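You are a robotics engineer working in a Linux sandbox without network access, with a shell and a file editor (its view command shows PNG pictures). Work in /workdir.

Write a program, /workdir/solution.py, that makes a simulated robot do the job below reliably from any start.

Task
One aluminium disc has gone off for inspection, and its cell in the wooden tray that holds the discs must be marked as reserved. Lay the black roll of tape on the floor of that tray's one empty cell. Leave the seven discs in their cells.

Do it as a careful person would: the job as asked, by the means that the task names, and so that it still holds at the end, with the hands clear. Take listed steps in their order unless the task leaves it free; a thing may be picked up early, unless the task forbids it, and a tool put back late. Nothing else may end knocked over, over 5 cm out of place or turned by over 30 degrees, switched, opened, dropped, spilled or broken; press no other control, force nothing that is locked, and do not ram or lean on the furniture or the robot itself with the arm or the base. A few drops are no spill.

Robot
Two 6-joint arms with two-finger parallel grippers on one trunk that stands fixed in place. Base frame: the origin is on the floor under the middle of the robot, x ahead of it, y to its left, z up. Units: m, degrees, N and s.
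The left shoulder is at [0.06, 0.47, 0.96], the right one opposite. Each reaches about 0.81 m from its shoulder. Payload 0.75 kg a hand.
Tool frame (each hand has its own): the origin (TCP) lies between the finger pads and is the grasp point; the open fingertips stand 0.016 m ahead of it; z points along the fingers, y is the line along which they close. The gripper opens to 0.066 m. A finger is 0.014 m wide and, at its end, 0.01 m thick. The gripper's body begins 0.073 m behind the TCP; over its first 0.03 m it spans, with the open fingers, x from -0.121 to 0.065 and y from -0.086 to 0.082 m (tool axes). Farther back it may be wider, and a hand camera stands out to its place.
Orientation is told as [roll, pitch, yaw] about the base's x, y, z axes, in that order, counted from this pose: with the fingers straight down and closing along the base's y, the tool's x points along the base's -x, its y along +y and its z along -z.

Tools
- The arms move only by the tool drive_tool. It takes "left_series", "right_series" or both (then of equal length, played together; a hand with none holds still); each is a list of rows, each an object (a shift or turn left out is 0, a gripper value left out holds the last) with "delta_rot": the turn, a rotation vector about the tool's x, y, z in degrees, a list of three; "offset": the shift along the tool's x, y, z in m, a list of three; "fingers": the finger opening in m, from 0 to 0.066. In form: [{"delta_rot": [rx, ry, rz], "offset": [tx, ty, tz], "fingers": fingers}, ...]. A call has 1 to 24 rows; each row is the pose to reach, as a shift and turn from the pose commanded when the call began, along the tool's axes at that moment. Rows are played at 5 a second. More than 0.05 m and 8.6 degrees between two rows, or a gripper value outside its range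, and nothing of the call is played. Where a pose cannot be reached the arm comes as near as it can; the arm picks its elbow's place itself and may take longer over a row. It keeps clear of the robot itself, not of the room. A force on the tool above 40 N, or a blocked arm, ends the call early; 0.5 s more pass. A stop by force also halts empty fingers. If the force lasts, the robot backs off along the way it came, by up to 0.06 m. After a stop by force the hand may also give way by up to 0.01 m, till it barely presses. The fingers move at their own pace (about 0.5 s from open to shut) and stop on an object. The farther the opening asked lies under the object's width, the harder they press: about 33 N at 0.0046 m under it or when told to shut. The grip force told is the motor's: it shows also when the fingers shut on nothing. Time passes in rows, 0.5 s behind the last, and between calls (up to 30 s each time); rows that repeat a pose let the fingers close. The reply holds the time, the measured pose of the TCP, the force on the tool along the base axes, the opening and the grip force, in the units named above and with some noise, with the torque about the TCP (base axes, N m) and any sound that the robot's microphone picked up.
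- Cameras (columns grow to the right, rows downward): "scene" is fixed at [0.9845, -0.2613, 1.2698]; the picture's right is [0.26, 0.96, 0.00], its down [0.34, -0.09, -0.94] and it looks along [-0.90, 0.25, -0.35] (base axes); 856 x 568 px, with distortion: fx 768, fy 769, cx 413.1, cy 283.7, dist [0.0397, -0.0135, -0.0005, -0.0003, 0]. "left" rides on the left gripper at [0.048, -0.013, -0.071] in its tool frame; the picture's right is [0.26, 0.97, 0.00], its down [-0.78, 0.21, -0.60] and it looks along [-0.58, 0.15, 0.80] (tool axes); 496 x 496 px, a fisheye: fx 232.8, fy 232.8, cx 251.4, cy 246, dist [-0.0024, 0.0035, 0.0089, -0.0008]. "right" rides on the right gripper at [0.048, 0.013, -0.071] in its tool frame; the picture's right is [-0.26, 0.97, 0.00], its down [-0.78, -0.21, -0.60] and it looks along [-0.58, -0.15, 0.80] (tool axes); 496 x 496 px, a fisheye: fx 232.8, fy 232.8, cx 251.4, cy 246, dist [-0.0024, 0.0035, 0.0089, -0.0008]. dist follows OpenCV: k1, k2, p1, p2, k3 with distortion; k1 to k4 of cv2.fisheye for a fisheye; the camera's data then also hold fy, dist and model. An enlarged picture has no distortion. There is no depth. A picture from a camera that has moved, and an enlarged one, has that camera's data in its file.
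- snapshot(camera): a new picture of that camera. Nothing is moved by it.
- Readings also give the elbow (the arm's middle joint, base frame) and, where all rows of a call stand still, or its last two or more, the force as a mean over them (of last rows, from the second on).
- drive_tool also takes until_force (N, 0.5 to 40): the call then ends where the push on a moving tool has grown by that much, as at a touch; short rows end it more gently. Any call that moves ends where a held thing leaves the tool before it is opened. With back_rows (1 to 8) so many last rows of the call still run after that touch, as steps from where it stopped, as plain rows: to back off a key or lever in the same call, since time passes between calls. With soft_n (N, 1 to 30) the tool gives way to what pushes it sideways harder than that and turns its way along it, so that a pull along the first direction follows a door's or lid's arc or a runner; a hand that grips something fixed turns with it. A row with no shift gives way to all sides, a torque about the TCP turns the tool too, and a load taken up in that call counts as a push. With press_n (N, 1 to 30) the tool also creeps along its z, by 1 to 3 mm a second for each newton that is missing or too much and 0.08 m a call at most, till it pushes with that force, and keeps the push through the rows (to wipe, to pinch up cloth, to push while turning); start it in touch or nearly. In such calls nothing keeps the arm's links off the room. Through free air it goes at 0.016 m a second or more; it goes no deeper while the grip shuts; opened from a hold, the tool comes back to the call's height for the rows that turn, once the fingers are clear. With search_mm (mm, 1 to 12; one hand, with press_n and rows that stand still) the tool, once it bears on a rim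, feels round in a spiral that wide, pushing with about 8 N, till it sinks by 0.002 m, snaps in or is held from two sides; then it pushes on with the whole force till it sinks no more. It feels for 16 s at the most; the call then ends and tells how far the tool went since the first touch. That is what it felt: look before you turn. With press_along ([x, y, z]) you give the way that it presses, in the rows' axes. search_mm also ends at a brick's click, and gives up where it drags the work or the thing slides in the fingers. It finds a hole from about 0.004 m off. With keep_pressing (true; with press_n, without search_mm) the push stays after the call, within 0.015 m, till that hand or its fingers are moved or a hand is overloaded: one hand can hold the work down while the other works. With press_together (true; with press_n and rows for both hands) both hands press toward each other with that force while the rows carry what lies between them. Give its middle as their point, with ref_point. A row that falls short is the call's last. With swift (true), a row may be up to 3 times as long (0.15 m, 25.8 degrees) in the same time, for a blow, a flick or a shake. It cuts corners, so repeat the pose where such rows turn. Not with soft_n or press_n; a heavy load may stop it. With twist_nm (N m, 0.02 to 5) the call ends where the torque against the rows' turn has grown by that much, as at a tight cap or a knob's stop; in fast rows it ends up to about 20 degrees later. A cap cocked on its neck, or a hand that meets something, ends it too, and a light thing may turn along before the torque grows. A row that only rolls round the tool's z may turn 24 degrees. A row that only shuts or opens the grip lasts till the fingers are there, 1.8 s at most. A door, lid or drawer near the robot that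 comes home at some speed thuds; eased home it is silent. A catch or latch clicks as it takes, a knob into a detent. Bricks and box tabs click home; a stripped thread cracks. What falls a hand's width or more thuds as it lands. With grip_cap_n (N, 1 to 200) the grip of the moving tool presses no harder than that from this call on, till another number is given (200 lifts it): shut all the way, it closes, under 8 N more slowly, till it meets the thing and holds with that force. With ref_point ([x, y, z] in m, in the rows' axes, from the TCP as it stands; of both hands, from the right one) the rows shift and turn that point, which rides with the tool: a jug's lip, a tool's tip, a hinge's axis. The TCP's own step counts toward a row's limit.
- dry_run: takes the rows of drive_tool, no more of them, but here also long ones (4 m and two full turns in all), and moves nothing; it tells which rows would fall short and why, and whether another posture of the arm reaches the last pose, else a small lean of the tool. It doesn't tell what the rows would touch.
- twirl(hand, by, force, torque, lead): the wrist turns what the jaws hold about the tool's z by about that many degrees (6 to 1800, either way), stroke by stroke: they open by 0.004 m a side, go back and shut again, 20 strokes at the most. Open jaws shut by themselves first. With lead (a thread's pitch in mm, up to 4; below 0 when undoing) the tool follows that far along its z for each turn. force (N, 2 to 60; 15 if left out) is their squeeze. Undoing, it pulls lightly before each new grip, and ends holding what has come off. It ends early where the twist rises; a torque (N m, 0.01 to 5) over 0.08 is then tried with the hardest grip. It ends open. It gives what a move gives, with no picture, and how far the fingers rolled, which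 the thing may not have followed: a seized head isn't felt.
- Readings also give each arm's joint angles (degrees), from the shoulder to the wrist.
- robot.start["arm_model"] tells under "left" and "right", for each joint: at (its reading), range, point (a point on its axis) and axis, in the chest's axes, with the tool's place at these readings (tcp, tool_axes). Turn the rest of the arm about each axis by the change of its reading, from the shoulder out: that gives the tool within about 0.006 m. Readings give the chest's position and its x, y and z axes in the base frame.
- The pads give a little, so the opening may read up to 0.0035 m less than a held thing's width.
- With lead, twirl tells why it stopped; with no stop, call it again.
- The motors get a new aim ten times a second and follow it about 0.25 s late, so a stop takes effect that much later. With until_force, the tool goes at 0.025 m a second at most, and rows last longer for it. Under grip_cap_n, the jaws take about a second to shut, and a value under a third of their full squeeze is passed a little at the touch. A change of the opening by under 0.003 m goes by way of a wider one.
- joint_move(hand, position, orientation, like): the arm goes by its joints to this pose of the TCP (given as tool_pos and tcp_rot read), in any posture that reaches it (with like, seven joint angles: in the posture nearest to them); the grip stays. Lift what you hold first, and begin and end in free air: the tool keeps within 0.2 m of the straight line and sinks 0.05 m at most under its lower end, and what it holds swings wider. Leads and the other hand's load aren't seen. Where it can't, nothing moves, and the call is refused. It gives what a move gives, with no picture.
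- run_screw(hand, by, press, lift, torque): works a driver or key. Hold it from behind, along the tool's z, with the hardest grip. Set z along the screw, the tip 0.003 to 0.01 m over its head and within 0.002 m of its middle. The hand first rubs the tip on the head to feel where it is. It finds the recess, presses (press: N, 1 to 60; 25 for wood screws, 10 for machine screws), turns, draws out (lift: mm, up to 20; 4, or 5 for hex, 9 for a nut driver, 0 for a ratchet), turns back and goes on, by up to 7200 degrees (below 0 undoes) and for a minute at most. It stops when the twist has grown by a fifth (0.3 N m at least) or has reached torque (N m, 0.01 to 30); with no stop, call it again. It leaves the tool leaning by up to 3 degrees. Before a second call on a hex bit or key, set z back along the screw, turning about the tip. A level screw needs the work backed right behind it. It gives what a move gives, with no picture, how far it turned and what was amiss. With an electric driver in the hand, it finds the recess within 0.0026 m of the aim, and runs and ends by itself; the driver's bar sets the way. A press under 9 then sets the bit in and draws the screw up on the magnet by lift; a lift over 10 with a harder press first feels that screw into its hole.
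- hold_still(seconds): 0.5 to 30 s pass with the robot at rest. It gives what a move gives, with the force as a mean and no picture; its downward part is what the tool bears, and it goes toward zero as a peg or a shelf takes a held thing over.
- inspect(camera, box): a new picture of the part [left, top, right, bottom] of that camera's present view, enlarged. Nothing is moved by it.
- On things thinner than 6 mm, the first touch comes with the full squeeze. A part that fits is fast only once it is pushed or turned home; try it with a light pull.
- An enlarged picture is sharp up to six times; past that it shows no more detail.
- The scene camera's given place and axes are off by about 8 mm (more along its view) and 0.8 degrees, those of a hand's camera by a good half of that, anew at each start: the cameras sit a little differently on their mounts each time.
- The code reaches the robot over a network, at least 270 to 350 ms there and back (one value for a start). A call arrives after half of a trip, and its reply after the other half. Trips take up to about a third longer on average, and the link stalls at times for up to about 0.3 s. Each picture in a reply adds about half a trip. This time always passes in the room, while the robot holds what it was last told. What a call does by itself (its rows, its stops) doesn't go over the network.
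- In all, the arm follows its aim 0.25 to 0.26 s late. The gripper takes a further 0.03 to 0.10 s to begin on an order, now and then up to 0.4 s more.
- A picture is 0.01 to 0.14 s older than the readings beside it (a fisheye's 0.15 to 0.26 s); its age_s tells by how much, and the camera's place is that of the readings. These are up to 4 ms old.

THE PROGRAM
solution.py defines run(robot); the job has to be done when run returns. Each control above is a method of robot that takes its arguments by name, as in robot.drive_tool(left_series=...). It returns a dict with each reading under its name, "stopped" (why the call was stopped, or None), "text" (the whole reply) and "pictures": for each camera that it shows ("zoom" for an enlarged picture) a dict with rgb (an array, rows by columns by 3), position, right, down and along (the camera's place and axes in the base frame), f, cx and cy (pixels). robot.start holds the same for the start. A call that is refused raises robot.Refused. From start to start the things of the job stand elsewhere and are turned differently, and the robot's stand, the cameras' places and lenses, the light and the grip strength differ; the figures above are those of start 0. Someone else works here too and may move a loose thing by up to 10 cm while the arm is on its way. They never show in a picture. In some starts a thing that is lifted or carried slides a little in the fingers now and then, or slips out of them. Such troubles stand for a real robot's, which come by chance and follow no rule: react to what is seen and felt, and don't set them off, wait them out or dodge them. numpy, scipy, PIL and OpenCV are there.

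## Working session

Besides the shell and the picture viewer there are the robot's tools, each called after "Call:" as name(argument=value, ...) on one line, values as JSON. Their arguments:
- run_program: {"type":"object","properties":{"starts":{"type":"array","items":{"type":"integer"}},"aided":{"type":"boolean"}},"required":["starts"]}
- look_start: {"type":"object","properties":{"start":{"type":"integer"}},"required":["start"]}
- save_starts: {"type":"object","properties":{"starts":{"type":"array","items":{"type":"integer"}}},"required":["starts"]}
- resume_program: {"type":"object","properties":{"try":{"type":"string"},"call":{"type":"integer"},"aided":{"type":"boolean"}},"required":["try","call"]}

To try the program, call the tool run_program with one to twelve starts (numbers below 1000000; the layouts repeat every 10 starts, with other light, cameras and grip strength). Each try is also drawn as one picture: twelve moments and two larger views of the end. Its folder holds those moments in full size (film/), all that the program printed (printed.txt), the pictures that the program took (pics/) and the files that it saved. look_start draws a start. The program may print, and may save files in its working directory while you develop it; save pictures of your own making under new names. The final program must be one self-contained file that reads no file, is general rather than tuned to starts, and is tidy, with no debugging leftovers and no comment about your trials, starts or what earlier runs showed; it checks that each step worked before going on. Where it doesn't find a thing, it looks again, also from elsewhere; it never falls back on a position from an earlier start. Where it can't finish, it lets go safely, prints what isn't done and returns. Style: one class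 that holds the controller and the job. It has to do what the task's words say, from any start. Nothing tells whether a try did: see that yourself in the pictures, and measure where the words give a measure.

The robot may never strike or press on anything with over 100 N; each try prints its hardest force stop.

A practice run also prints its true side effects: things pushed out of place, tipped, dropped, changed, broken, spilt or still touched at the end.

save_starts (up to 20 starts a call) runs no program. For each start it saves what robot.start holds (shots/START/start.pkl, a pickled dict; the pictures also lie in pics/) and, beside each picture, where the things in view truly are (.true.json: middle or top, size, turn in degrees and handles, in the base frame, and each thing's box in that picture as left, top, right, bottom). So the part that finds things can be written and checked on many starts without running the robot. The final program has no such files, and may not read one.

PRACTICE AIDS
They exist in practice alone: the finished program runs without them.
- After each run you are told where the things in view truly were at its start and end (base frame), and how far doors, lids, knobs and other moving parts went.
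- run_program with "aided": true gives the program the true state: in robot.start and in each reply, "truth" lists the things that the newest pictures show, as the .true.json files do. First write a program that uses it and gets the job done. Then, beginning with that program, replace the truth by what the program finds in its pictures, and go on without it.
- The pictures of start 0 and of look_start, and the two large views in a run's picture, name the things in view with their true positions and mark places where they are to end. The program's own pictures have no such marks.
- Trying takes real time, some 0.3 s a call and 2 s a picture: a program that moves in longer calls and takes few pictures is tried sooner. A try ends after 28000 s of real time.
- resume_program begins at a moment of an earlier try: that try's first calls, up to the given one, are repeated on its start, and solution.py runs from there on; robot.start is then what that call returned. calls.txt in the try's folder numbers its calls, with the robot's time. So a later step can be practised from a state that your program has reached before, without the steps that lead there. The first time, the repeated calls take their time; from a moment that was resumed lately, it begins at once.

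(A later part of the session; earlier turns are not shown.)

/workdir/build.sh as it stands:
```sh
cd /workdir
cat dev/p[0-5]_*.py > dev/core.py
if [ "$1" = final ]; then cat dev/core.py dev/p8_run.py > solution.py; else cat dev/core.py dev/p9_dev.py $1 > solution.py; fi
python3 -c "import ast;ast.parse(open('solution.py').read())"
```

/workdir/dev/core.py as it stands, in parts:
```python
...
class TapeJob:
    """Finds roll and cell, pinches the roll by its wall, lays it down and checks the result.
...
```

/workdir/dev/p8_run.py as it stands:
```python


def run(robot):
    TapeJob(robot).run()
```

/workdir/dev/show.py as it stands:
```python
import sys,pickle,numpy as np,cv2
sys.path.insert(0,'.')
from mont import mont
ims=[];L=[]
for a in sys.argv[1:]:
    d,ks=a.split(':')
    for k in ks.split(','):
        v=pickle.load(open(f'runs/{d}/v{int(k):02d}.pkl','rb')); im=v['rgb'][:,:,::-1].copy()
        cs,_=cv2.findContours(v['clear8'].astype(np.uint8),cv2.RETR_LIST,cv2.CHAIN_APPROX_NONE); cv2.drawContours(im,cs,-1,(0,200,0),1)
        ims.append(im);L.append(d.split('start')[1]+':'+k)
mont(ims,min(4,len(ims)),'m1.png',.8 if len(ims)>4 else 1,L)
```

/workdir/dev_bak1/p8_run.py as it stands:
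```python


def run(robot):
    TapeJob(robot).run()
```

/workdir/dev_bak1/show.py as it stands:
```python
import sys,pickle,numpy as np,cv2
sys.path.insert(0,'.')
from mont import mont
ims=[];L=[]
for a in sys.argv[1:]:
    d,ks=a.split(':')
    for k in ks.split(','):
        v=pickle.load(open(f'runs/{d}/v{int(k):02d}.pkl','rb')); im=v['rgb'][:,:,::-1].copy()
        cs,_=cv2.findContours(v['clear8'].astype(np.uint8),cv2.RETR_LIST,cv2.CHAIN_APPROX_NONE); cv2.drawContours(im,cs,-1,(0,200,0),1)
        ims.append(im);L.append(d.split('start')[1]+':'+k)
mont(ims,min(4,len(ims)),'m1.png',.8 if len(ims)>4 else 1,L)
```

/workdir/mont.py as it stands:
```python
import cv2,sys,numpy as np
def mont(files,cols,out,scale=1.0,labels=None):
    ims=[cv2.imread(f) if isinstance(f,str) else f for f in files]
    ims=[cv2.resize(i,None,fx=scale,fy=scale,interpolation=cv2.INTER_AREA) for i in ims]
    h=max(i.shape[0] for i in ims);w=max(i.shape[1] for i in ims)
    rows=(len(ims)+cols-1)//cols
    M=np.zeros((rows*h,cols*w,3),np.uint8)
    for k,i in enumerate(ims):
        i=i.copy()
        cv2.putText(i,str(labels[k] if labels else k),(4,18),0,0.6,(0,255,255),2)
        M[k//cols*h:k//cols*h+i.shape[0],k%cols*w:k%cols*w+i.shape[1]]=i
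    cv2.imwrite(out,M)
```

```bash
cd /workdir; cut -c1-200 runs/006_start5/printed.txt | head -90
```

```text
FIND cell radial (array([ 0.611, -0.013,  0.928]), 'err', array([ 5.1, -9.3,  0. ]), 'sc', 1.0, 2)
FIND cell radial (array([ 0.621, -0.011,  0.928]), 'err', array([15.5, -6.9,  0. ]), 'sc', 1.0, 2)
FIND roll radial (array([0.56 , 0.124, 0.909]), 'err', array([13.6, -5.6,  0.5]), 'sc', 0.83, True, array([0., 0., 1.]))
  drive #2 r 7.3 by [   2. -287.  109.] err [ 2.5 -1.  -6.4] 1.1 F [0.4, 0.8, -9.1] w 0.066 
  drive #3 l 10.5 by [ 258. -123.   -9.] err [-2.2 -0.7  0.6] 0.3 F [1.8, -2.7, 6.0] w 0.066 
LOOK v00 #4 left True tool [0.563 0.054 1.088] E [-0.4 -1.6  3.7] dz 5.2 lens [-0.   5.  -2.5] 0.46 TAPE [0.546, 0.13, 0.909] 0
FIND cell fisheye (array([ 0.609, -0.001,  0.928]), 'err', array([2.7, 2.5, 0. ]), 'sc', 1.0, 7)
FIND roll fisheye None
  drive #5 l 15.0 by [ -5.  87. -41.] err [ 0.4 -0.4  0.3] 0.6 F [-22.5, 13.4, -9.8] w 0.066 
LOOK v01 #6 left True tool [0.559 0.141 1.045] E [-0.3 -2.2  3.6] dz 2.5 lens [-0.   5.1 -2.3] 0.75 TAPE [0.546, 0.13, 0.909] 0
FIND roll fisheye (array([0.548, 0.133, 0.909]), 'err', array([1.8, 3.1, 0.5]), 'sc', 0.68, True, array([0., 0., 1.]))
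INCELL False [138.1 -52.6 -18.5]
PLAN ('left', 'sc', 0.57, 'lean', 45.0, 'side', 1.0, 'swing', 0, array([ 0.609, -0.001,  0.928])) cpu 4.0
  drive #8 l 24.9 by [-26. -28. -49.] err [  3.1   1.1 -17.9] 1.9 F [16.0, -11.6, -0.7] w 0.0402 
  drive #9 l 26.2 by [-3. -1. 18.] err [-0.4 -0.4  0.5] 0.4 F [14.5, -10.8, -0.4] w 0.0402 
  drive #10 l 27.4 by [  0.   0. -11.] err [-0.1  0.4  8.2] 0.6 F [12.1, -8.0, 2.6] w 0.0402 
  drive #11 l 28.6 by [ 0. -0. -8.] err [-1.6 -1.   6.2] 0.9 F [2.5, -2.4, 1.4] w 0.0402 
  drive #12 l 29.8 by [ 2.  1. -6.] err [-1.3  1.1  3.3] 0.2 F [-12.2, 10.3, -2.9] w 0.0402 
LOOK v02 #13 left True tool [0.532 0.115 0.991] E [ 0.2 -1.8  3.8] dz 4.5 lens [-0.   5.1 -2.3] 0.75 TAPE [0.546, 0.13, 0.909] 0
TRACK True [0.549 0.134 0.909] [3.4 3.6 0.5] 0.72
  drive #14 l 32.2 by [  3.  -1. -31.] err [ 1.6 -1.4  4.5] 0.5 F [1.9, -2.0, 5.8] w 0.0402 
  drive #15 l 33.4 by [-2.  1. -5.] err [-0.2  0.1 -1.4] 0.3 F [2.9, -2.2, 6.0] w 0.0402 
LOOK v03 #16 left True tool [0.535 0.114 0.958] E [ 0.3 -1.8  3.8] dz 4.8 lens [-0.   5.1 -2.3] 0.75 TAPE [0.546, 0.13, 0.909] 0
TRACK True [0.549 0.133 0.909] [3.4 3.3 0.5] 0.62
  drive #17 l 35.6 by [  0.  -0. -12.] err [1.7 1.7 1.8] 0.5 F [2.4, -0.6, 5.9] w 0.0402 
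  drive #18 l 36.8 by [-2. -2. -2.] err [ 0.  -0.1 -0.8] 0.2 F [2.6, -1.7, 5.2] w 0.0402 
LOOK v04 #19 left True tool [0.535 0.113 0.946] E [ 0.3 -1.8  3.7] dz 4.7 lens [-0.   5.1 -2.3] 0.75 TAPE [0.546, 0.13, 0.909] 0
TRACK True [0.55  0.133 0.909] [3.5 3.2 0.5] 0.7
  drive #20 l 39.1 by [ 0.  0. -5.] err [-0.3 -0.2  1.3] 0.2 F [2.4, -1.0, 6.5] w 0.0402 
  drive #21 l 40.6 by [ 0.  0. -5.] err [-0.2  0.  -0.9] 0.4 F [2.6, -0.6, 6.2] w 0.0402 
  drive #22 l 42.0 by [ 0. -0. -5.] err [-0.7 -1.5 -0.4] 0.1 F [2.8, -2.3, 5.7] w 0.0402 
  drive #23 l 43.4 by [ 1.  1. -5.] err [-0.9 -1.   0.5] 0.2 F [1.6, -3.5, 5.7] w 0.0402 
LOWER left 0.7
PICK True 0.0182
  drive #25 l 46.6 by [ 0.  0. 58.] err [ -1.8   1.5 -29.4] 2.9 F [-0.8, -1.1, -8.9] w 0.0181 
  drive #26 l 48.0 by [ 2. -1. 29.] err [0.4 0.4 0.4] 0.3 F [3.2, -3.0, -6.3] w 0.0181 
LOOK v05 #27 left True tool [0.535 0.113 0.985] E [ 0.2 -1.8  3.8] dz 4.4 lens [-0.   5.1 -2.3] 0.75 TAPE [0.552, 0.128, 0.968] 1
HOLD [ 6.6 26.1 16.5] was [10.4 24.5 11.9] lean 43.8 side 0.2 sc 0.7 err [3.6 2.6 0.6] tilt 1.4
WAY (0.77, 'swing', -15, 'extra', 8.0, array([0., 0., 0.]))
  drive #28 l 51.1 by [  47. -122.    4.] err [ 1.4  2.6 25.5] 2.1 F [-23.0, 17.5, -6.2] w 0.0181 
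  drive #29 l 52.3 by [ -1.  -3. -25.] err [ 0.3 -1.   1.2] 0.2 F [-19.6, 14.8, -4.0] w 0.0181 
LOOK v06 #30 left True tool [ 0.583 -0.01   0.99 ] E [-1.  -1.4  3.7] dz 4.7 lens [-0.   5.1 -2.3] 0.75 TAPE [0.607, -0.003, 0.975] 7
HOLD [ 7.1 26.7 17. ] was [ 6.6 26.1 16.5] lean 45.0 side -0.1 sc 0.68 err [ 2.9  1.  -0.4] tilt 6.6
WALLS [-2. -0.  0.] err [0.7 2.5 0. ] 0.6
WAY (0.77, 'swing', -15, 'extra', 4.0, array([3.303, 2.256, 0.   ]))
  drive #31 l 54.6 by [  3.   2. -14.] err [-2.4 -1.9 -0.5] 0.5 F [-24.9, 18.2, -4.5] w 0.0181 
  drive #32 l 55.8 by [2. 2. 1.] err [-0.8 -0.9 -1. ] 0.4 F [-24.0, 18.8, -4.9] w 0.0181 
  drive #33 l 57.0 by [1. 1. 1.] err [ 0.8 -0.2 -0.6] 0.1 F [-6.8, 5.1, 0.7] w 0.0184 
LOOK v07 #34 left True tool [ 0.587 -0.008  0.976] E [-1.  -1.5  3.6] dz 4.3 lens [-0.   5.1 -2.3] 0.75 TAPE [0.611, -0.001, 0.959] 4
HOLD [ 6.8 27.  17.4] was [ 7.1 26.7 17. ] lean 44.5 side -0.4 sc 0.75 err [3.  1.2 0.2] tilt 4.5
WALLS [-6.  4.  0.] err [-3.3  6.5  0. ] 0.6
WAY (0.77, 'swing', -15, 'extra', 8.0, array([3.303, 2.256, 0.   ]))
  drive #35 l 59.4 by [-2.  1. -5.] err [  1.3  -1.2 -13.5] 1.0 F [23.4, -17.2, 3.0] w 0.0184 
  drive #36 l 60.6 by [-1.  1. -2.] err [0.  0.4 2.9] 0.6 F [20.6, -17.4, 2.7] w 0.0184 
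  drive #37 l 61.8 by [-0. -0. -3.] err [-0.2  0.4  2.9] 0.6 F [9.4, -7.1, 0.0] w 0.0184 
  drive #38 l 63.0 by [ 0. -0. -3.] err [-1.5  0.8  5.9] 0.4 F [-19.3, 14.0, -3.1] w 0.0184 
  drive #39 l 64.4 by [ 1. -1. -5.] err [1.3 1.  6.1] 0.6 F [-6.5, 5.3, 2.6] w 0.0184 
  drive #40 l 65.8 by [-1. -1. -5.] err [1.7 1.1 0.9] 0.4 F [-11.4, 9.3, 0.6] w 0.0184 
  drive #41 l 67.1 by [-2. -1. -3.] err [1.6 0.3 3. ] 0.6 F [5.2, -3.4, 5.8] w 0.0184 
  drive #42 l 68.3 by [-2. -0. -3.] err [ 0.8 -0.4  3. ] 0.6 F [0.8, -0.8, 5.2] w 0.0184 
  drive #43 l 69.5 by [-1.  0. -3.] err [ 0.5 -0.5  3. ] 0.5 F [-6.2, 4.2, 4.4] w 0.0183 
  drive #44 l 70.8 by [-1.  1. -3.] err [ 0.3 -0.6  2.5] 0.5 F [18.0, -11.3, 9.7] w 0.0183 
  drive #45 l 72.0 by [-0.  1. -2.] err [ 0.3 -0.6  2.4] 0.5 F [14.4, -10.2, 10.0] w 0.0183 
  drive #46 l 73.3 by [-0.  1. -2.] err [ 0.  -0.5  2.4] 0.4 F [1.2, -2.3, 7.4] w 0.0183 
  drive #47 l 74.5 by [-0.  1. -2.] err [-0.5  0.3  2.2] 0.2 F [-2.3, 1.5, 7.9] w 0.0183 
  drive #48 l 75.7 by [ 0. -0. -2.] err [-0.8  0.4  2.3] 0.5 F [-0.4, -0.2, 10.4] w 0.0183 
LOWER left 1.3
LAY True 0.0183
  drive #50 l 78.7 by [ 0.  0. 45.] err [ -1.9   1.4 -25.7] 2.6 F [-16.7, 13.6, -4.0] w 0.0311 
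  drive #51 l 80.2 by [ 2. -1. 26.] err [ -0.5  -0.6 -17.9] 1.5 F [6.2, -3.4, -3.6] w 0.0311 
  drive #52 l 81.7 by [ 0.  1. 18.] err [-0.2 -1.5 -3.4] 0.5 F [7.7, -7.0, -5.5] w 0.0311 
  drive #54 l 84.5 by [ 0.  0. 22.] err [-0.7  0.1 -1.3] 0.2 F [-0.8, -0.7, -8.0] w 0.0662 
  drive #55 l 86.3 by [-30.  72.  67.] err [1.1 1.8 8.1] 1.0 F [20.7, -15.3, 4.8] w 0.0662 
LOOK v08 #56 left True tool [0.553 0.066 1.091] E [-0.2 -1.5  3.8] dz 5.3 lens [-0.   5.1 -2.3] 0.76 TAPE [0.605, 0.003, 0.937] 0
FIND cell fisheye (array([ 0.607, -0.001,  0.928]), 'err', array([1.3, 2.2, 0. ]), 'sc', 0.55, 7)
FIND roll fisheye (array([0.608, 0.006, 0.938]), 'err', array([2.7, 2.9, 0.5]), 'sc', 0.85, True, array([0., 0., 1.]))
  drive #57 l 90.3 by [ 19. -13. -28.] err [-4.8  3.1 19.4] 1.2 F [-19.8, 17.3, -8.9] w 0.0662 
  drive #58 l 91.6 by [  5.  -3. -19.] err [-1.  -1.5  0. ] 0.2 F [-19.1, 15.5, -8.5] w 0.0662 
LOOK v09 #59 left True tool [0.572 0.051 1.061] E [-0.5 -2.3  3.5] dz 3.1 lens [-0.1  5.1 -2.4] 0.77 TAPE [0.605, 0.003, 0.937] 0
FIND roll fisheye (array([0.609, 0.006, 0.938]), 'err', array([3.7, 2.9, 0.5]), 'sc', 0.83, True, array([0., 0., 1.]))
INCELL True [ 3.8 -5.7  9.5]
  drive #60 l 98.2 by [-292.  318.  139.] err [ 4.1 -1.1 -2.8] 0.7 F [8.3, -5.3, 8.4] w 0.0662 
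Done: the roll lies in the empty cell.
```

```bash
cd /workdir && grep -v "^  drive" runs/006_start1/printed.txt | cut -c1-200
```

```text
FIND cell radial (array([ 0.549, -0.059,  0.928]), 'err', array([-6.1, -5.3,  0. ]), 'sc', 1.0, 4)
FIND cell radial (array([ 0.557, -0.063,  0.928]), 'err', array([ 1.7, -9.2,  0. ]), 'sc', 1.0, 4)
FIND roll radial None
LOOK v00 #4 right True tool [ 0.518 -0.111  1.102] E [-0.7 -1.8 -1.8] dz 4.1 lens [-2.5  1.7 -3.2] 0.6 TAPE [0.399, 0.071, 0.909] 0
FIND cell fisheye (array([ 0.555, -0.058,  0.928]), 'err', array([ 0. , -4.2,  0. ]), 'sc', 1.0, 5)
FIND roll fisheye (array([0.4  , 0.071, 0.909]), 'err', array([ 1.2, -0.1,  0.5]), 'sc', 0.82, True, array([0., 0., 1.]))
LOOK v01 #6 right True tool [0.402 0.045 1.046] E [-1.  -1.9 -2. ] dz 4.3 lens [-2.5  1.6 -3. ] 0.64 TAPE [0.399, 0.071, 0.909] 0
FIND roll fisheye (array([0.401, 0.07 , 0.909]), 'err', array([ 1.7, -1.5,  0.5]), 'sc', 0.84, True, array([0., 0., 1.]))
INCELL False [199.5  17.9 -18.5]
PLAN ('right', 'sc', 0.86, 'lean', 30.0, 'side', 1.0, 'swing', 0, array([ 0.555, -0.058,  0.928])) cpu 2.9
LOOK v02 #10 right True tool [0.421 0.058 0.981] E [-1.  -1.9 -1.9] dz 4.4 lens [-2.5  1.6 -3. ] 0.64 TAPE [0.399, 0.071, 0.909] 0
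TRACK True [0.4   0.07  0.909] [ 0.7 -1.5  0.5] 0.79
LOOK v03 #18 right True tool [0.419 0.057 0.959] E [-0.8 -1.9 -1.7] dz 4.4 lens [-2.5  1.6 -3. ] 0.64 TAPE [0.399, 0.071, 0.909] 0
TRACK True [0.4   0.07  0.909] [ 0.6 -1.4  0.5] 0.79
LOOK v04 #24 right True tool [0.42  0.056 0.946] E [-0.9 -1.9 -1.7] dz 4.2 lens [-2.5  1.6 -3. ] 0.64 TAPE [0.399, 0.071, 0.909] 0
TRACK True [0.4   0.069 0.909] [ 0.6 -1.7  0.5] 0.74
LOWER left 0.4
PICK True 0.0182
LAY False 0.0002
LOOK v05 #39 right True tool [ 0.518 -0.105  1.096] E [-0.8 -1.8 -1.9] dz 4.3 lens [-2.5  1.6 -3. ] 0.67 TAPE [0.438, 0.088, 0.909] 0
FIND cell fisheye (array([ 0.555, -0.058,  0.928]), 'err', array([ 0.1, -4. ,  0. ]), 'sc', 1.0, 7)
FIND roll fisheye (array([0.439, 0.087, 0.909]), 'err', array([ 1. , -0.6,  0.5]), 'sc', 0.82, True, array([0., 0., 1.]))
LOOK v06 #42 right True tool [0.424 0.044 1.047] E [-0.7 -1.9 -1.7] dz 5.2 lens [-2.5  1.6 -2.8] 0.69 TAPE [0.438, 0.088, 0.909] 0
FIND roll fisheye (array([0.439, 0.087, 0.909]), 'err', array([ 1.4, -0.7,  0.5]), 'sc', 0.84, True, array([0., 0., 1.]))
INCELL False [184.5 -21.7 -18.5]
PLAN ('right', 'sc', 0.78, 'lean', 40.0, 'side', 1.0, 'swing', -30, array([ 0.555, -0.058,  0.928])) cpu 2.5
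LOOK v07 #46 right True tool [0.448 0.066 0.984] E [-1.7 -0.8 -1.7] dz 3.1 lens [-2.5  1.6 -2.8] 0.69 TAPE [0.438, 0.088, 0.909] 0
TRACK True [0.44  0.086 0.909] [ 1.7 -2.3  0.5] 0.81
LOOK v08 #53 right True tool [0.448 0.064 0.96 ] E [-1.6 -0.6 -1.7] dz 3.1 lens [-2.5  1.6 -2.8] 0.69 TAPE [0.438, 0.088, 0.909] 0
TRACK True [0.44  0.086 0.909] [ 2.4 -2.2  0.5] 0.81
LOOK v09 #61 right True tool [0.45  0.063 0.945] E [-1.6 -0.6 -1.6] dz 2.7 lens [-2.5  1.6 -2.8] 0.69 TAPE [0.438, 0.088, 0.909] 0
TRACK True [0.44  0.086 0.909] [ 2.3 -2.2  0.5] 0.77
LOWER left -2.2
PICK True 0.0192
LAY False 0.0003
LOOK v10 #77 right True tool [ 0.519 -0.106  1.098] E [-0.8 -1.8 -1.8] dz 4.1 lens [-2.5  1.6 -2.8] 0.69 TAPE [0.508, 0.05, 0.909] 0
FIND cell fisheye (array([ 0.555, -0.058,  0.928]), 'err', array([ 0.5, -3.7,  0. ]), 'sc', 1.0, 5)
FIND roll fisheye (array([0.51 , 0.049, 0.909]), 'err', array([ 1.6, -1. ,  0.5]), 'sc', 0.83, True, array([0., 0., 1.]))
LOOK v11 #80 right True tool [0.489 0.008 1.042] E [-0.8 -1.9 -1.7] dz 5.2 lens [-2.5  1.6 -2.8] 0.69 TAPE [0.508, 0.05, 0.909] 0
FIND roll fisheye (array([0.509, 0.049, 0.909]), 'err', array([ 1.4, -0.6,  0.5]), 'sc', 0.81, True, array([0., 0., 1.]))
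INCELL False [108.2 -43.4 -18.5]
PLAN ('left', 'sc', 0.54, 'lean', 45.0, 'side', 1.0, 'swing', 0, array([ 0.555, -0.058,  0.928])) cpu 3.1
LOOK v12 #83 left True tool [0.507 0.016 1.08 ] E [ 0.8  0.6 -1.4] dz 1.5 lens [ 3.2 -0.  -2.4] 0.55 TAPE [0.508, 0.05, 0.909] 0
FIND cell fisheye (array([ 0.553, -0.057,  0.928]), 'err', array([-1.9, -2.7,  0. ]), 'sc', 1.0, 7)
FIND roll fisheye None
LOOK v13 #85 left True tool [0.51  0.061 1.049] E [ 1.1  0.1 -1.1] dz 0.4 lens [ 3.1  0.  -1.9] 0.76 TAPE [0.508, 0.05, 0.909] 0
FIND roll fisheye (array([0.509, 0.048, 0.909]), 'err', array([ 1.3, -2.1,  0.5]), 'sc', 0.65, True, array([0., 0., 1.]))
INCELL False [105.4 -41.8 -18.5]
PLAN ('left', 'sc', 0.58, 'lean', 40.0, 'side', 1.0, 'swing', 0, array([ 0.553, -0.057,  0.928])) cpu 3.1
LOOK v14 #94 left True tool [0.491 0.031 0.986] E [ 0.6  0.3 -1.8] dz 0.2 lens [ 3.1  0.  -1.9] 0.76 TAPE [0.508, 0.05, 0.909] 0
TRACK True [0.507 0.047 0.909] [-0.9 -2.7  0.5] 0.64
LOOK v15 #102 left True tool [0.49  0.03  0.957] E [ 0.7  0.3 -1.8] dz 0.2 lens [ 3.1  0.  -1.9] 0.76 TAPE [0.508, 0.05, 0.909] 0
TRACK True [0.507 0.047 0.909] [-0.9 -2.8  0.5] 0.63
LOOK v16 #110 left True tool [0.489 0.029 0.945] E [ 0.6  0.3 -1.9] dz -0.1 lens [ 3.1  0.  -1.9] 0.76 TAPE [0.508, 0.05, 0.909] 0
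TRACK True [0.507 0.047 0.909] [-1.  -3.   0.5] 0.62
LOWER left 0.1
PICK True 0.0185
LOOK v17 #119 left True tool [0.488 0.029 0.986] E [ 0.7  0.3 -1.8] dz 0.1 lens [ 3.1  0.  -1.9] 0.76 TAPE [0.512, 0.047, 0.971] 2
HOLD [ 4.6 26.4 16.2] was [ 9.4 24.5 12.8] lean 39.4 side -1.6 sc 0.71 err [-0.2 -3.2 -0.7] tilt 1.9
WAY (0.82, 'swing', -15, 'extra', 8.0, array([0., 0., 0.]))
LOOK v18 #129 left False tool [ 0.527 -0.062  0.986] E [ 0.7  0.3 -1.8] dz 0.1 lens [ 3.1  0.  -1.9] 0.76 TAPE [0.554, -0.054, 0.973] 9
HOLD [ 4.9 27.2 16.6] was [ 4.6 26.4 16.2] lean 40.0 side -1.6 sc 0.69 err [ 0.9 -3.2 -2.4] tilt 7.6
WALLS [-5.  6.  0.] err [-6.9  3.3  0. ] 0.58
WAY (0.82, 'swing', -15, 'extra', 8.0, array([0., 0., 0.]))
LOOK v19 #132 left False tool [ 0.525 -0.062  0.979] E [ 0.7  0.3 -1.8] dz 0.1 lens [ 3.1  0.  -1.9] 0.76 TAPE [0.552, -0.054, 0.965] 9
HOLD [ 4.3 26.6 15.5] was [ 4.9 27.2 16.6] lean 37.9 side -1.4 sc 0.72 err [ 0.3 -3.1 -0.3] tilt 10.2
WALLS [0. 2. 0.] err [-1.9 -0.7  0. ] 0.57
WAY (0.72, 'swing', -15, 'extra', 8.0, array([-2.734,  2.92 ,  0.   ]))
LOWER left -0.2
LAY True 0.0187
LOOK v20 #153 left True tool [0.504 0.016 1.084] E [ 1.   0.6 -1.4] dz 1.9 lens [ 3.1  0.  -2.1] 0.76 TAPE [0.552, -0.052, 0.937] 0
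FIND cell fisheye (array([ 0.553, -0.057,  0.928]), 'err', array([-2.5, -3. ,  0. ]), 'sc', 0.55, 7)
FIND roll fisheye (array([ 0.55 , -0.055,  0.938]), 'err', array([-2.2, -2.9,  0.5]), 'sc', 0.85, True, array([0., 0., 1.]))
LOOK v21 #156 left False tool [ 0.521 -0.005  1.065] E [ 1.   0.6 -1.4] dz 1.9 lens [ 3.2  0.  -2. ] 0.77 TAPE [0.552, -0.052, 0.937] 0
FIND roll fisheye (array([ 0.551, -0.055,  0.938]), 'err', array([-1.4, -3.1,  0.5]), 'sc', 0.84, True, array([0., 0., 1.]))
INCELL True [2.7 0.1 9.5]
Done: the roll lies in the empty cell.
```

View /workdir/runs/006_start5/film.png

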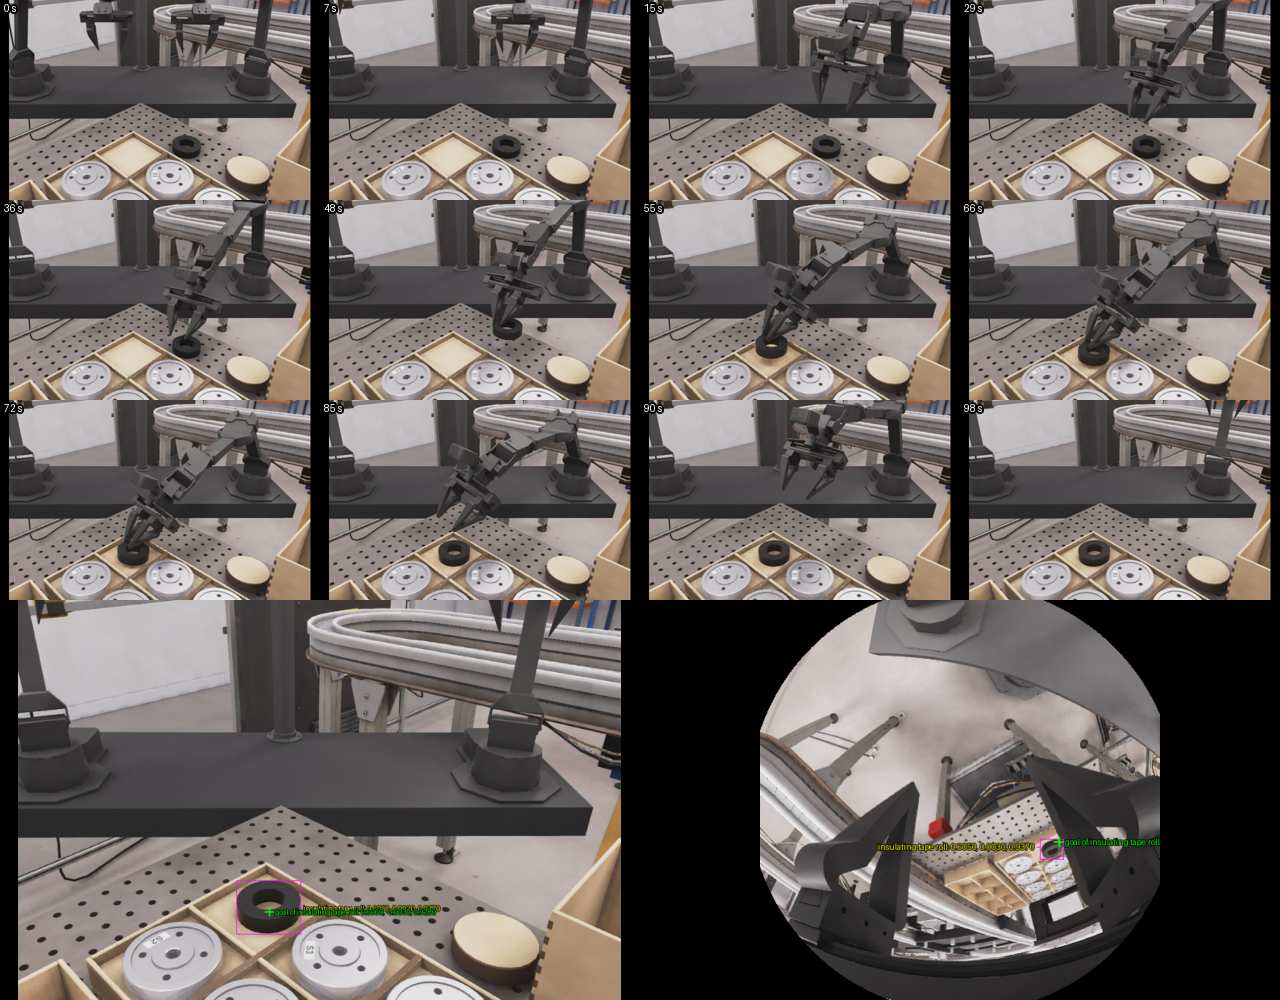

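```bash
cd /workdir && awk '/LOOK v04/,/LOOK v05/' runs/006_start1/printed.txt | cut -c1-200; echo ....; awk '/LOOK v09/,/LOOK v10/' runs/006_start1/printed.txt | cut -c1-200; sed -n 24,36p runs/006_start1/calls.txt | cut -c1-250; python3 dev/show.py 006_start1:4,9,16,17,18,19 006_start5:6,7
```

```text
LOOK v04 #24 right True tool [0.42  0.056 0.946] E [-0.9 -1.9 -1.7] dz 4.2 lens [-2.5  1.6 -3. ] 0.64 TAPE [0.399, 0.071, 0.909] 0
TRACK True [0.4   0.069 0.909] [ 0.6 -1.7  0.5] 0.74
  drive #25 r 42.8 by [-0.  0. -5.] err [0.8 0.8 3.3] 0.3 F [1.1, 2.4, 6.6] w 0.0399 
  drive #26 r 44.2 by [-1. -1. -5.] err [ 0.1 -0.5 -3. ] 0.1 F [3.9, 5.2, 4.3] w 0.0399 
  drive #27 r 45.7 by [-0.  0. -5.] err [-0.  -0.4  1.4] 0.2 F [2.7, 4.4, 5.8] w 0.0399 
  drive #28 r 47.1 by [ 0.  0. -5.] err [-0.8 -0.2 -1.9] 0.5 F [-7.8, -11.0, 1.2] w 0.0399 
LOWER left 0.4
PICK True 0.0182
  drive #30 r 50.3 by [ 0.  0. 59.] err [ -0.5   0.3 -14.7] 1.2 F [-9.7, -12.0, -7.4] w 0.0055 
  drive #31 r 51.5 by [ 1. -0. 15.] err [  0.   0. -11.] 1.1 F [7.5, 9.6, 5.3] w 0.0002 stopped in row 2 (right hand): the held thing left the tool; the commanded pose is now the measured one
LAY False 0.0002
  drive #33 r 54.9 by [ 0.  0. 30.] err [-1.7 -1.2  0. ] 0.1 F [-12.8, -18.1, -8.3] w 0.0307 
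  drive #35 r 58.0 by [ 0.  0. 14.] err [-0.4 -0.3  6.5] 0.8 F [-16.3, -24.1, -9.1] w 0.0661 
  drive #36 r 59.2 by [ 0.  0. -6.] err [0.1 0.3 1. ] 0.2 F [-17.4, -25.1, -8.7] w 0.0661 
  drive #37 r 61.6 by [ 101. -160.   78.] err [  2.8   3.7 -22.9] 2.2 F [20.8, 17.9, 8.2] w 0.0661 
  drive #38 r 62.9 by [-3. -4. 23.] err [-0.2 -0.9  0.4] 0.2 F [15.1, 12.8, 3.1] w 0.0661 
LOOK v05 #39 right True tool [ 0.518 -0.105  1.096] E [-0.8 -1.8 -1.9] dz 4.3 lens [-2.5  1.6 -3. ] 0.67 TAPE [0.438, 0.088, 0.909] 0
....
LOOK v09 #61 right True tool [0.45  0.063 0.945] E [-1.6 -0.6 -1.6] dz 2.7 lens [-2.5  1.6 -2.8] 0.69 TAPE [0.438, 0.088, 0.909] 0
TRACK True [0.44  0.086 0.909] [ 2.3 -2.2  0.5] 0.77
  drive #62 r 98.9 by [-0.  0. -5.] err [-0.1  0.7  1.4] 0.4 F [2.7, 4.5, 5.4] w 0.0399 
  drive #63 r 100.3 by [ 0. -1. -5.] err [-0.2  0.3  2. ] 0.2 F [0.3, 0.0, 5.5] w 0.0399 
  drive #64 r 101.7 by [ 0. -0. -5.] err [ 0.1 -0.2 -0.5] 0.1 F [2.8, 3.4, 6.2] w 0.0399 
  drive #65 r 103.3 by [-0.  0. -5.] err [ 0.3 -0.1  1.2] 0.3 F [2.2, 2.9, 6.0] w 0.0399 
  drive #66 r 104.7 by [-0.  0. -5.] err [-0.7 -0.6 -1.2] 0.2 F [2.1, 3.2, 5.3] w 0.0399 
LOWER left -2.2
PICK True 0.0192
  drive #68 r 108.1 by [ 0.  0. 62.] err [ -0.7  -0.2 -23.2] 2.0 F [-4.4, -8.6, -8.3] w 0.0192 
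  drive #69 r 109.5 by [ 1.  0. 23.] err [ -0.1  -0.1 -12.8] 1.4 F [0.9, 1.7, -9.0] w 0.0192 
  drive #70 r 110.8 by [ 0.  0. 13.] err [-0.3  0.3  5.6] 0.7 F [13.0, 23.2, 1.0] w 0.0003 
  drive #71 r 111.8 by [ 0. -0. -6.] err [-0.3  0.2  6.8] 0.7 F [-10.3, -18.8, -6.3] w 0.0003 stopped in row 2 (right hand): the held thing left the tool; the commanded pose is now the measured one
LAY False 0.0003
  drive #73 r 114.6 by [ 0.  0. 30.] err [-0.7 -1.1  3.2] 0.5 F [-10.8, -19.6, -7.2] w 0.0312 
  drive #75 r 118.5 by [  71. -167.   66.] err [  4.5   4.7 -21.2] 1.8 F [18.3, 15.8, 4.1] w 0.0658 
  drive #76 r 119.7 by [-5. -5. 21.] err [-0.1 -0.9  1.3] 0.1 F [17.0, 13.8, 4.2] w 0.0658 
LOOK v10 #77 right True tool [ 0.519 -0.106  1.098] E [-0.8 -1.8 -1.8] dz 4.1 lens [-2.5  1.6 -2.8] 0.69 TAPE [0.508, 0.05, 0.909] 0
24 40.8 s snapshot
25 42.8 s drive_tool
26 44.2 s drive_tool
27 45.7 s drive_tool
28 47.1 s drive_tool
29 48.5 s drive_tool
30 50.3 s drive_tool
31 51.5 s drive_tool
32 53.3 s drive_tool
33 54.9 s drive_tool
34 56.8 s drive_tool
35 58.0 s drive_tool
36 59.2 s drive_tool
```

View /workdir/m1.png

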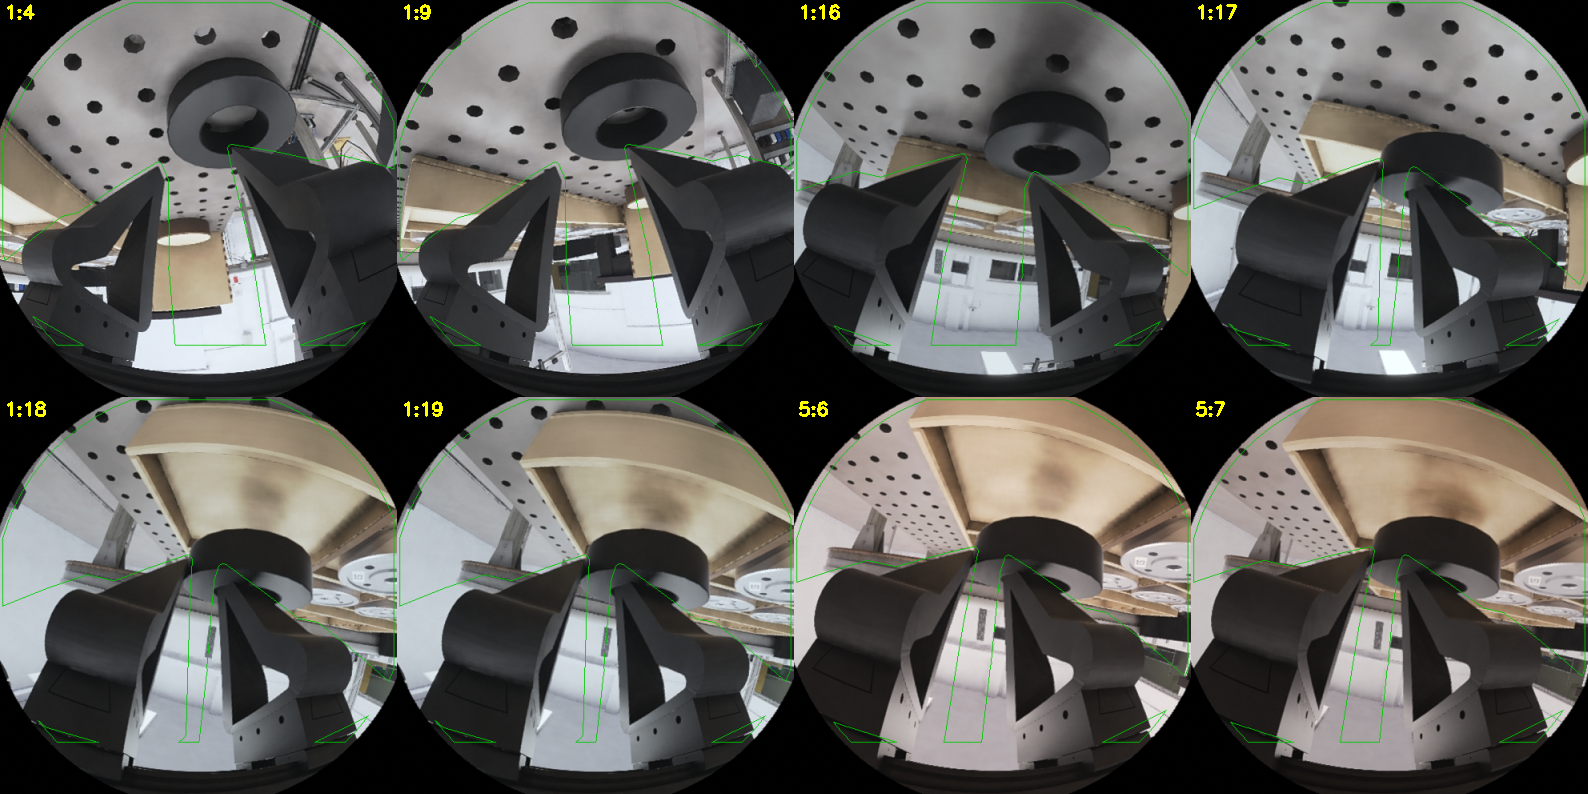

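```bash
cd /workdir && cat > dev/x_lift.py <<'E'

def run(robot):
    s = robot.start
    R = Rotation.from_euler("xyz", s["right_tcp_rot"], degrees=True).as_matrix() @ TapeJob.DOWN
    def show(tag):
        r = robot.snapshot(camera="right")
        t = [t for t in r["truth"] if "tape" in t.get("name", "")]
        print(tag, s["time_s"], s["right_tool_pos"], s["right_grip_width"], s["right_finger_force"], t and (t[0]["centre"], t[0]["tilt"], t[0]["yaw"]), s.get("stopped"))
    show("start")
    s = robot.hold_still(seconds=6); show("held")
    for k in range(9):
        s = robot.drive_tool(right_series=[dict(offset=(R.T @ [0, 0, .012]).tolist())] * 2); show(k)
    s = robot.hold_still(seconds=10); show("held")
E
sh build.sh dev/x_lift.py
```

```text
(no output)
```

Call:
resume_program(try="006_start1", call=29, aided=true)

```text
start 1: the program ran to its end; ended at 82 s after 23 calls; force stops 0; side effects: none; picture: runs/007_start1/film.png
truly, at the start (base frame, m): insulating tape roll middle [0.399, 0.071, 0.909], turned -53.0 degrees; disc tray cell 1 top [0.555, -0.054, 0.928], turned -45.0 degrees; plywood disc middle [0.595, 0.2, 0.912], turned -45.0 degrees; aluminium disc middle [0.639, -0.138, 0.937], turned -45.0 degrees; aluminium disc middle [0.636, 0.027, 0.937], turned -5.0 degrees
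truly, at the end (base frame, m): insulating tape roll middle [0.402, 0.072, 0.909], turned -58.0 degrees; disc tray cell 1 top [0.555, -0.054, 0.928], turned -45.0 degrees; aluminium disc middle [0.636, 0.027, 0.937], turned -5.0 degrees; plywood disc middle [0.595, 0.2, 0.912], turned -45.0 degrees; aluminium disc middle [0.639, -0.138, 0.937], turned -45.0 degrees; aluminium disc middle [0.718, 0.108, 0.937], turned 35.0 degrees; disc tray middle [0.719, 0.026, 0.92], turned -45.0 degrees; aluminium disc middle [0.72, -0.056, 0.937], turned -5.0 degrees; plywood box middle [0.705, 0.302, 0.975], turned -45.0 degrees; aluminium disc middle [0.801, 0.025, 0.937], turned 35.0 degrees; aluminium disc middle [0.799, 0.19, 0.937], turned 75.0 degrees
start 47.5 [0.4206, 0.0574, 0.9241] 0.018 32.3 ([0.399, 0.078, 0.91], 1, -65.0) None
held 54.8 [0.4208, 0.0576, 0.9241] 0.018 32.4 ([0.399, 0.078, 0.91], 1, -65.0) None
0 56.5 [0.4191, 0.055, 0.9252] 0.018 31.7 ([0.398, 0.076, 0.911], 1, -64.0) None
1 58.2 [0.4188, 0.055, 0.9322] 0.018 31.6 ([0.397, 0.075, 0.918], 2, -64.0) None
2 59.9 [0.4191, 0.0557, 0.9429] 0.018 32.2 ([0.397, 0.076, 0.929], 2, -64.0) None
3 61.7 [0.4193, 0.0562, 0.9552] 0.018 32.2 ([0.398, 0.077, 0.941], 2, -64.0) None
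4 63.4 [0.4191, 0.0562, 0.9657] 0.0192 0.0 ([0.402, 0.072, 0.909], 0, -58.0) None
5 64.9 [0.4194, 0.0558, 0.9676] 0.0 24.9 ([0.402, 0.072, 0.909], 0, -58.0) stopped in row 1 (right hand): the held thing left the tool; the commanded pose is now the measured one
6 66.6 [0.4189, 0.0554, 0.9775] 0.0 25.0 ([0.402, 0.072, 0.909], 0, -58.0) None
7 68.3 [0.4188, 0.0554, 0.9939] 0.0 25.4 ([0.402, 0.072, 0.909], 0, -58.0) None
8 70.0 [0.4187, 0.0553, 1.0103] 0.0 25.4 ([0.402, 0.072, 0.909], 0, -58.0) None
held 81.3 [0.4189, 0.0558, 1.0099] 0.0 24.9 ([0.402, 0.072, 0.909], 0, -58.0) None
```

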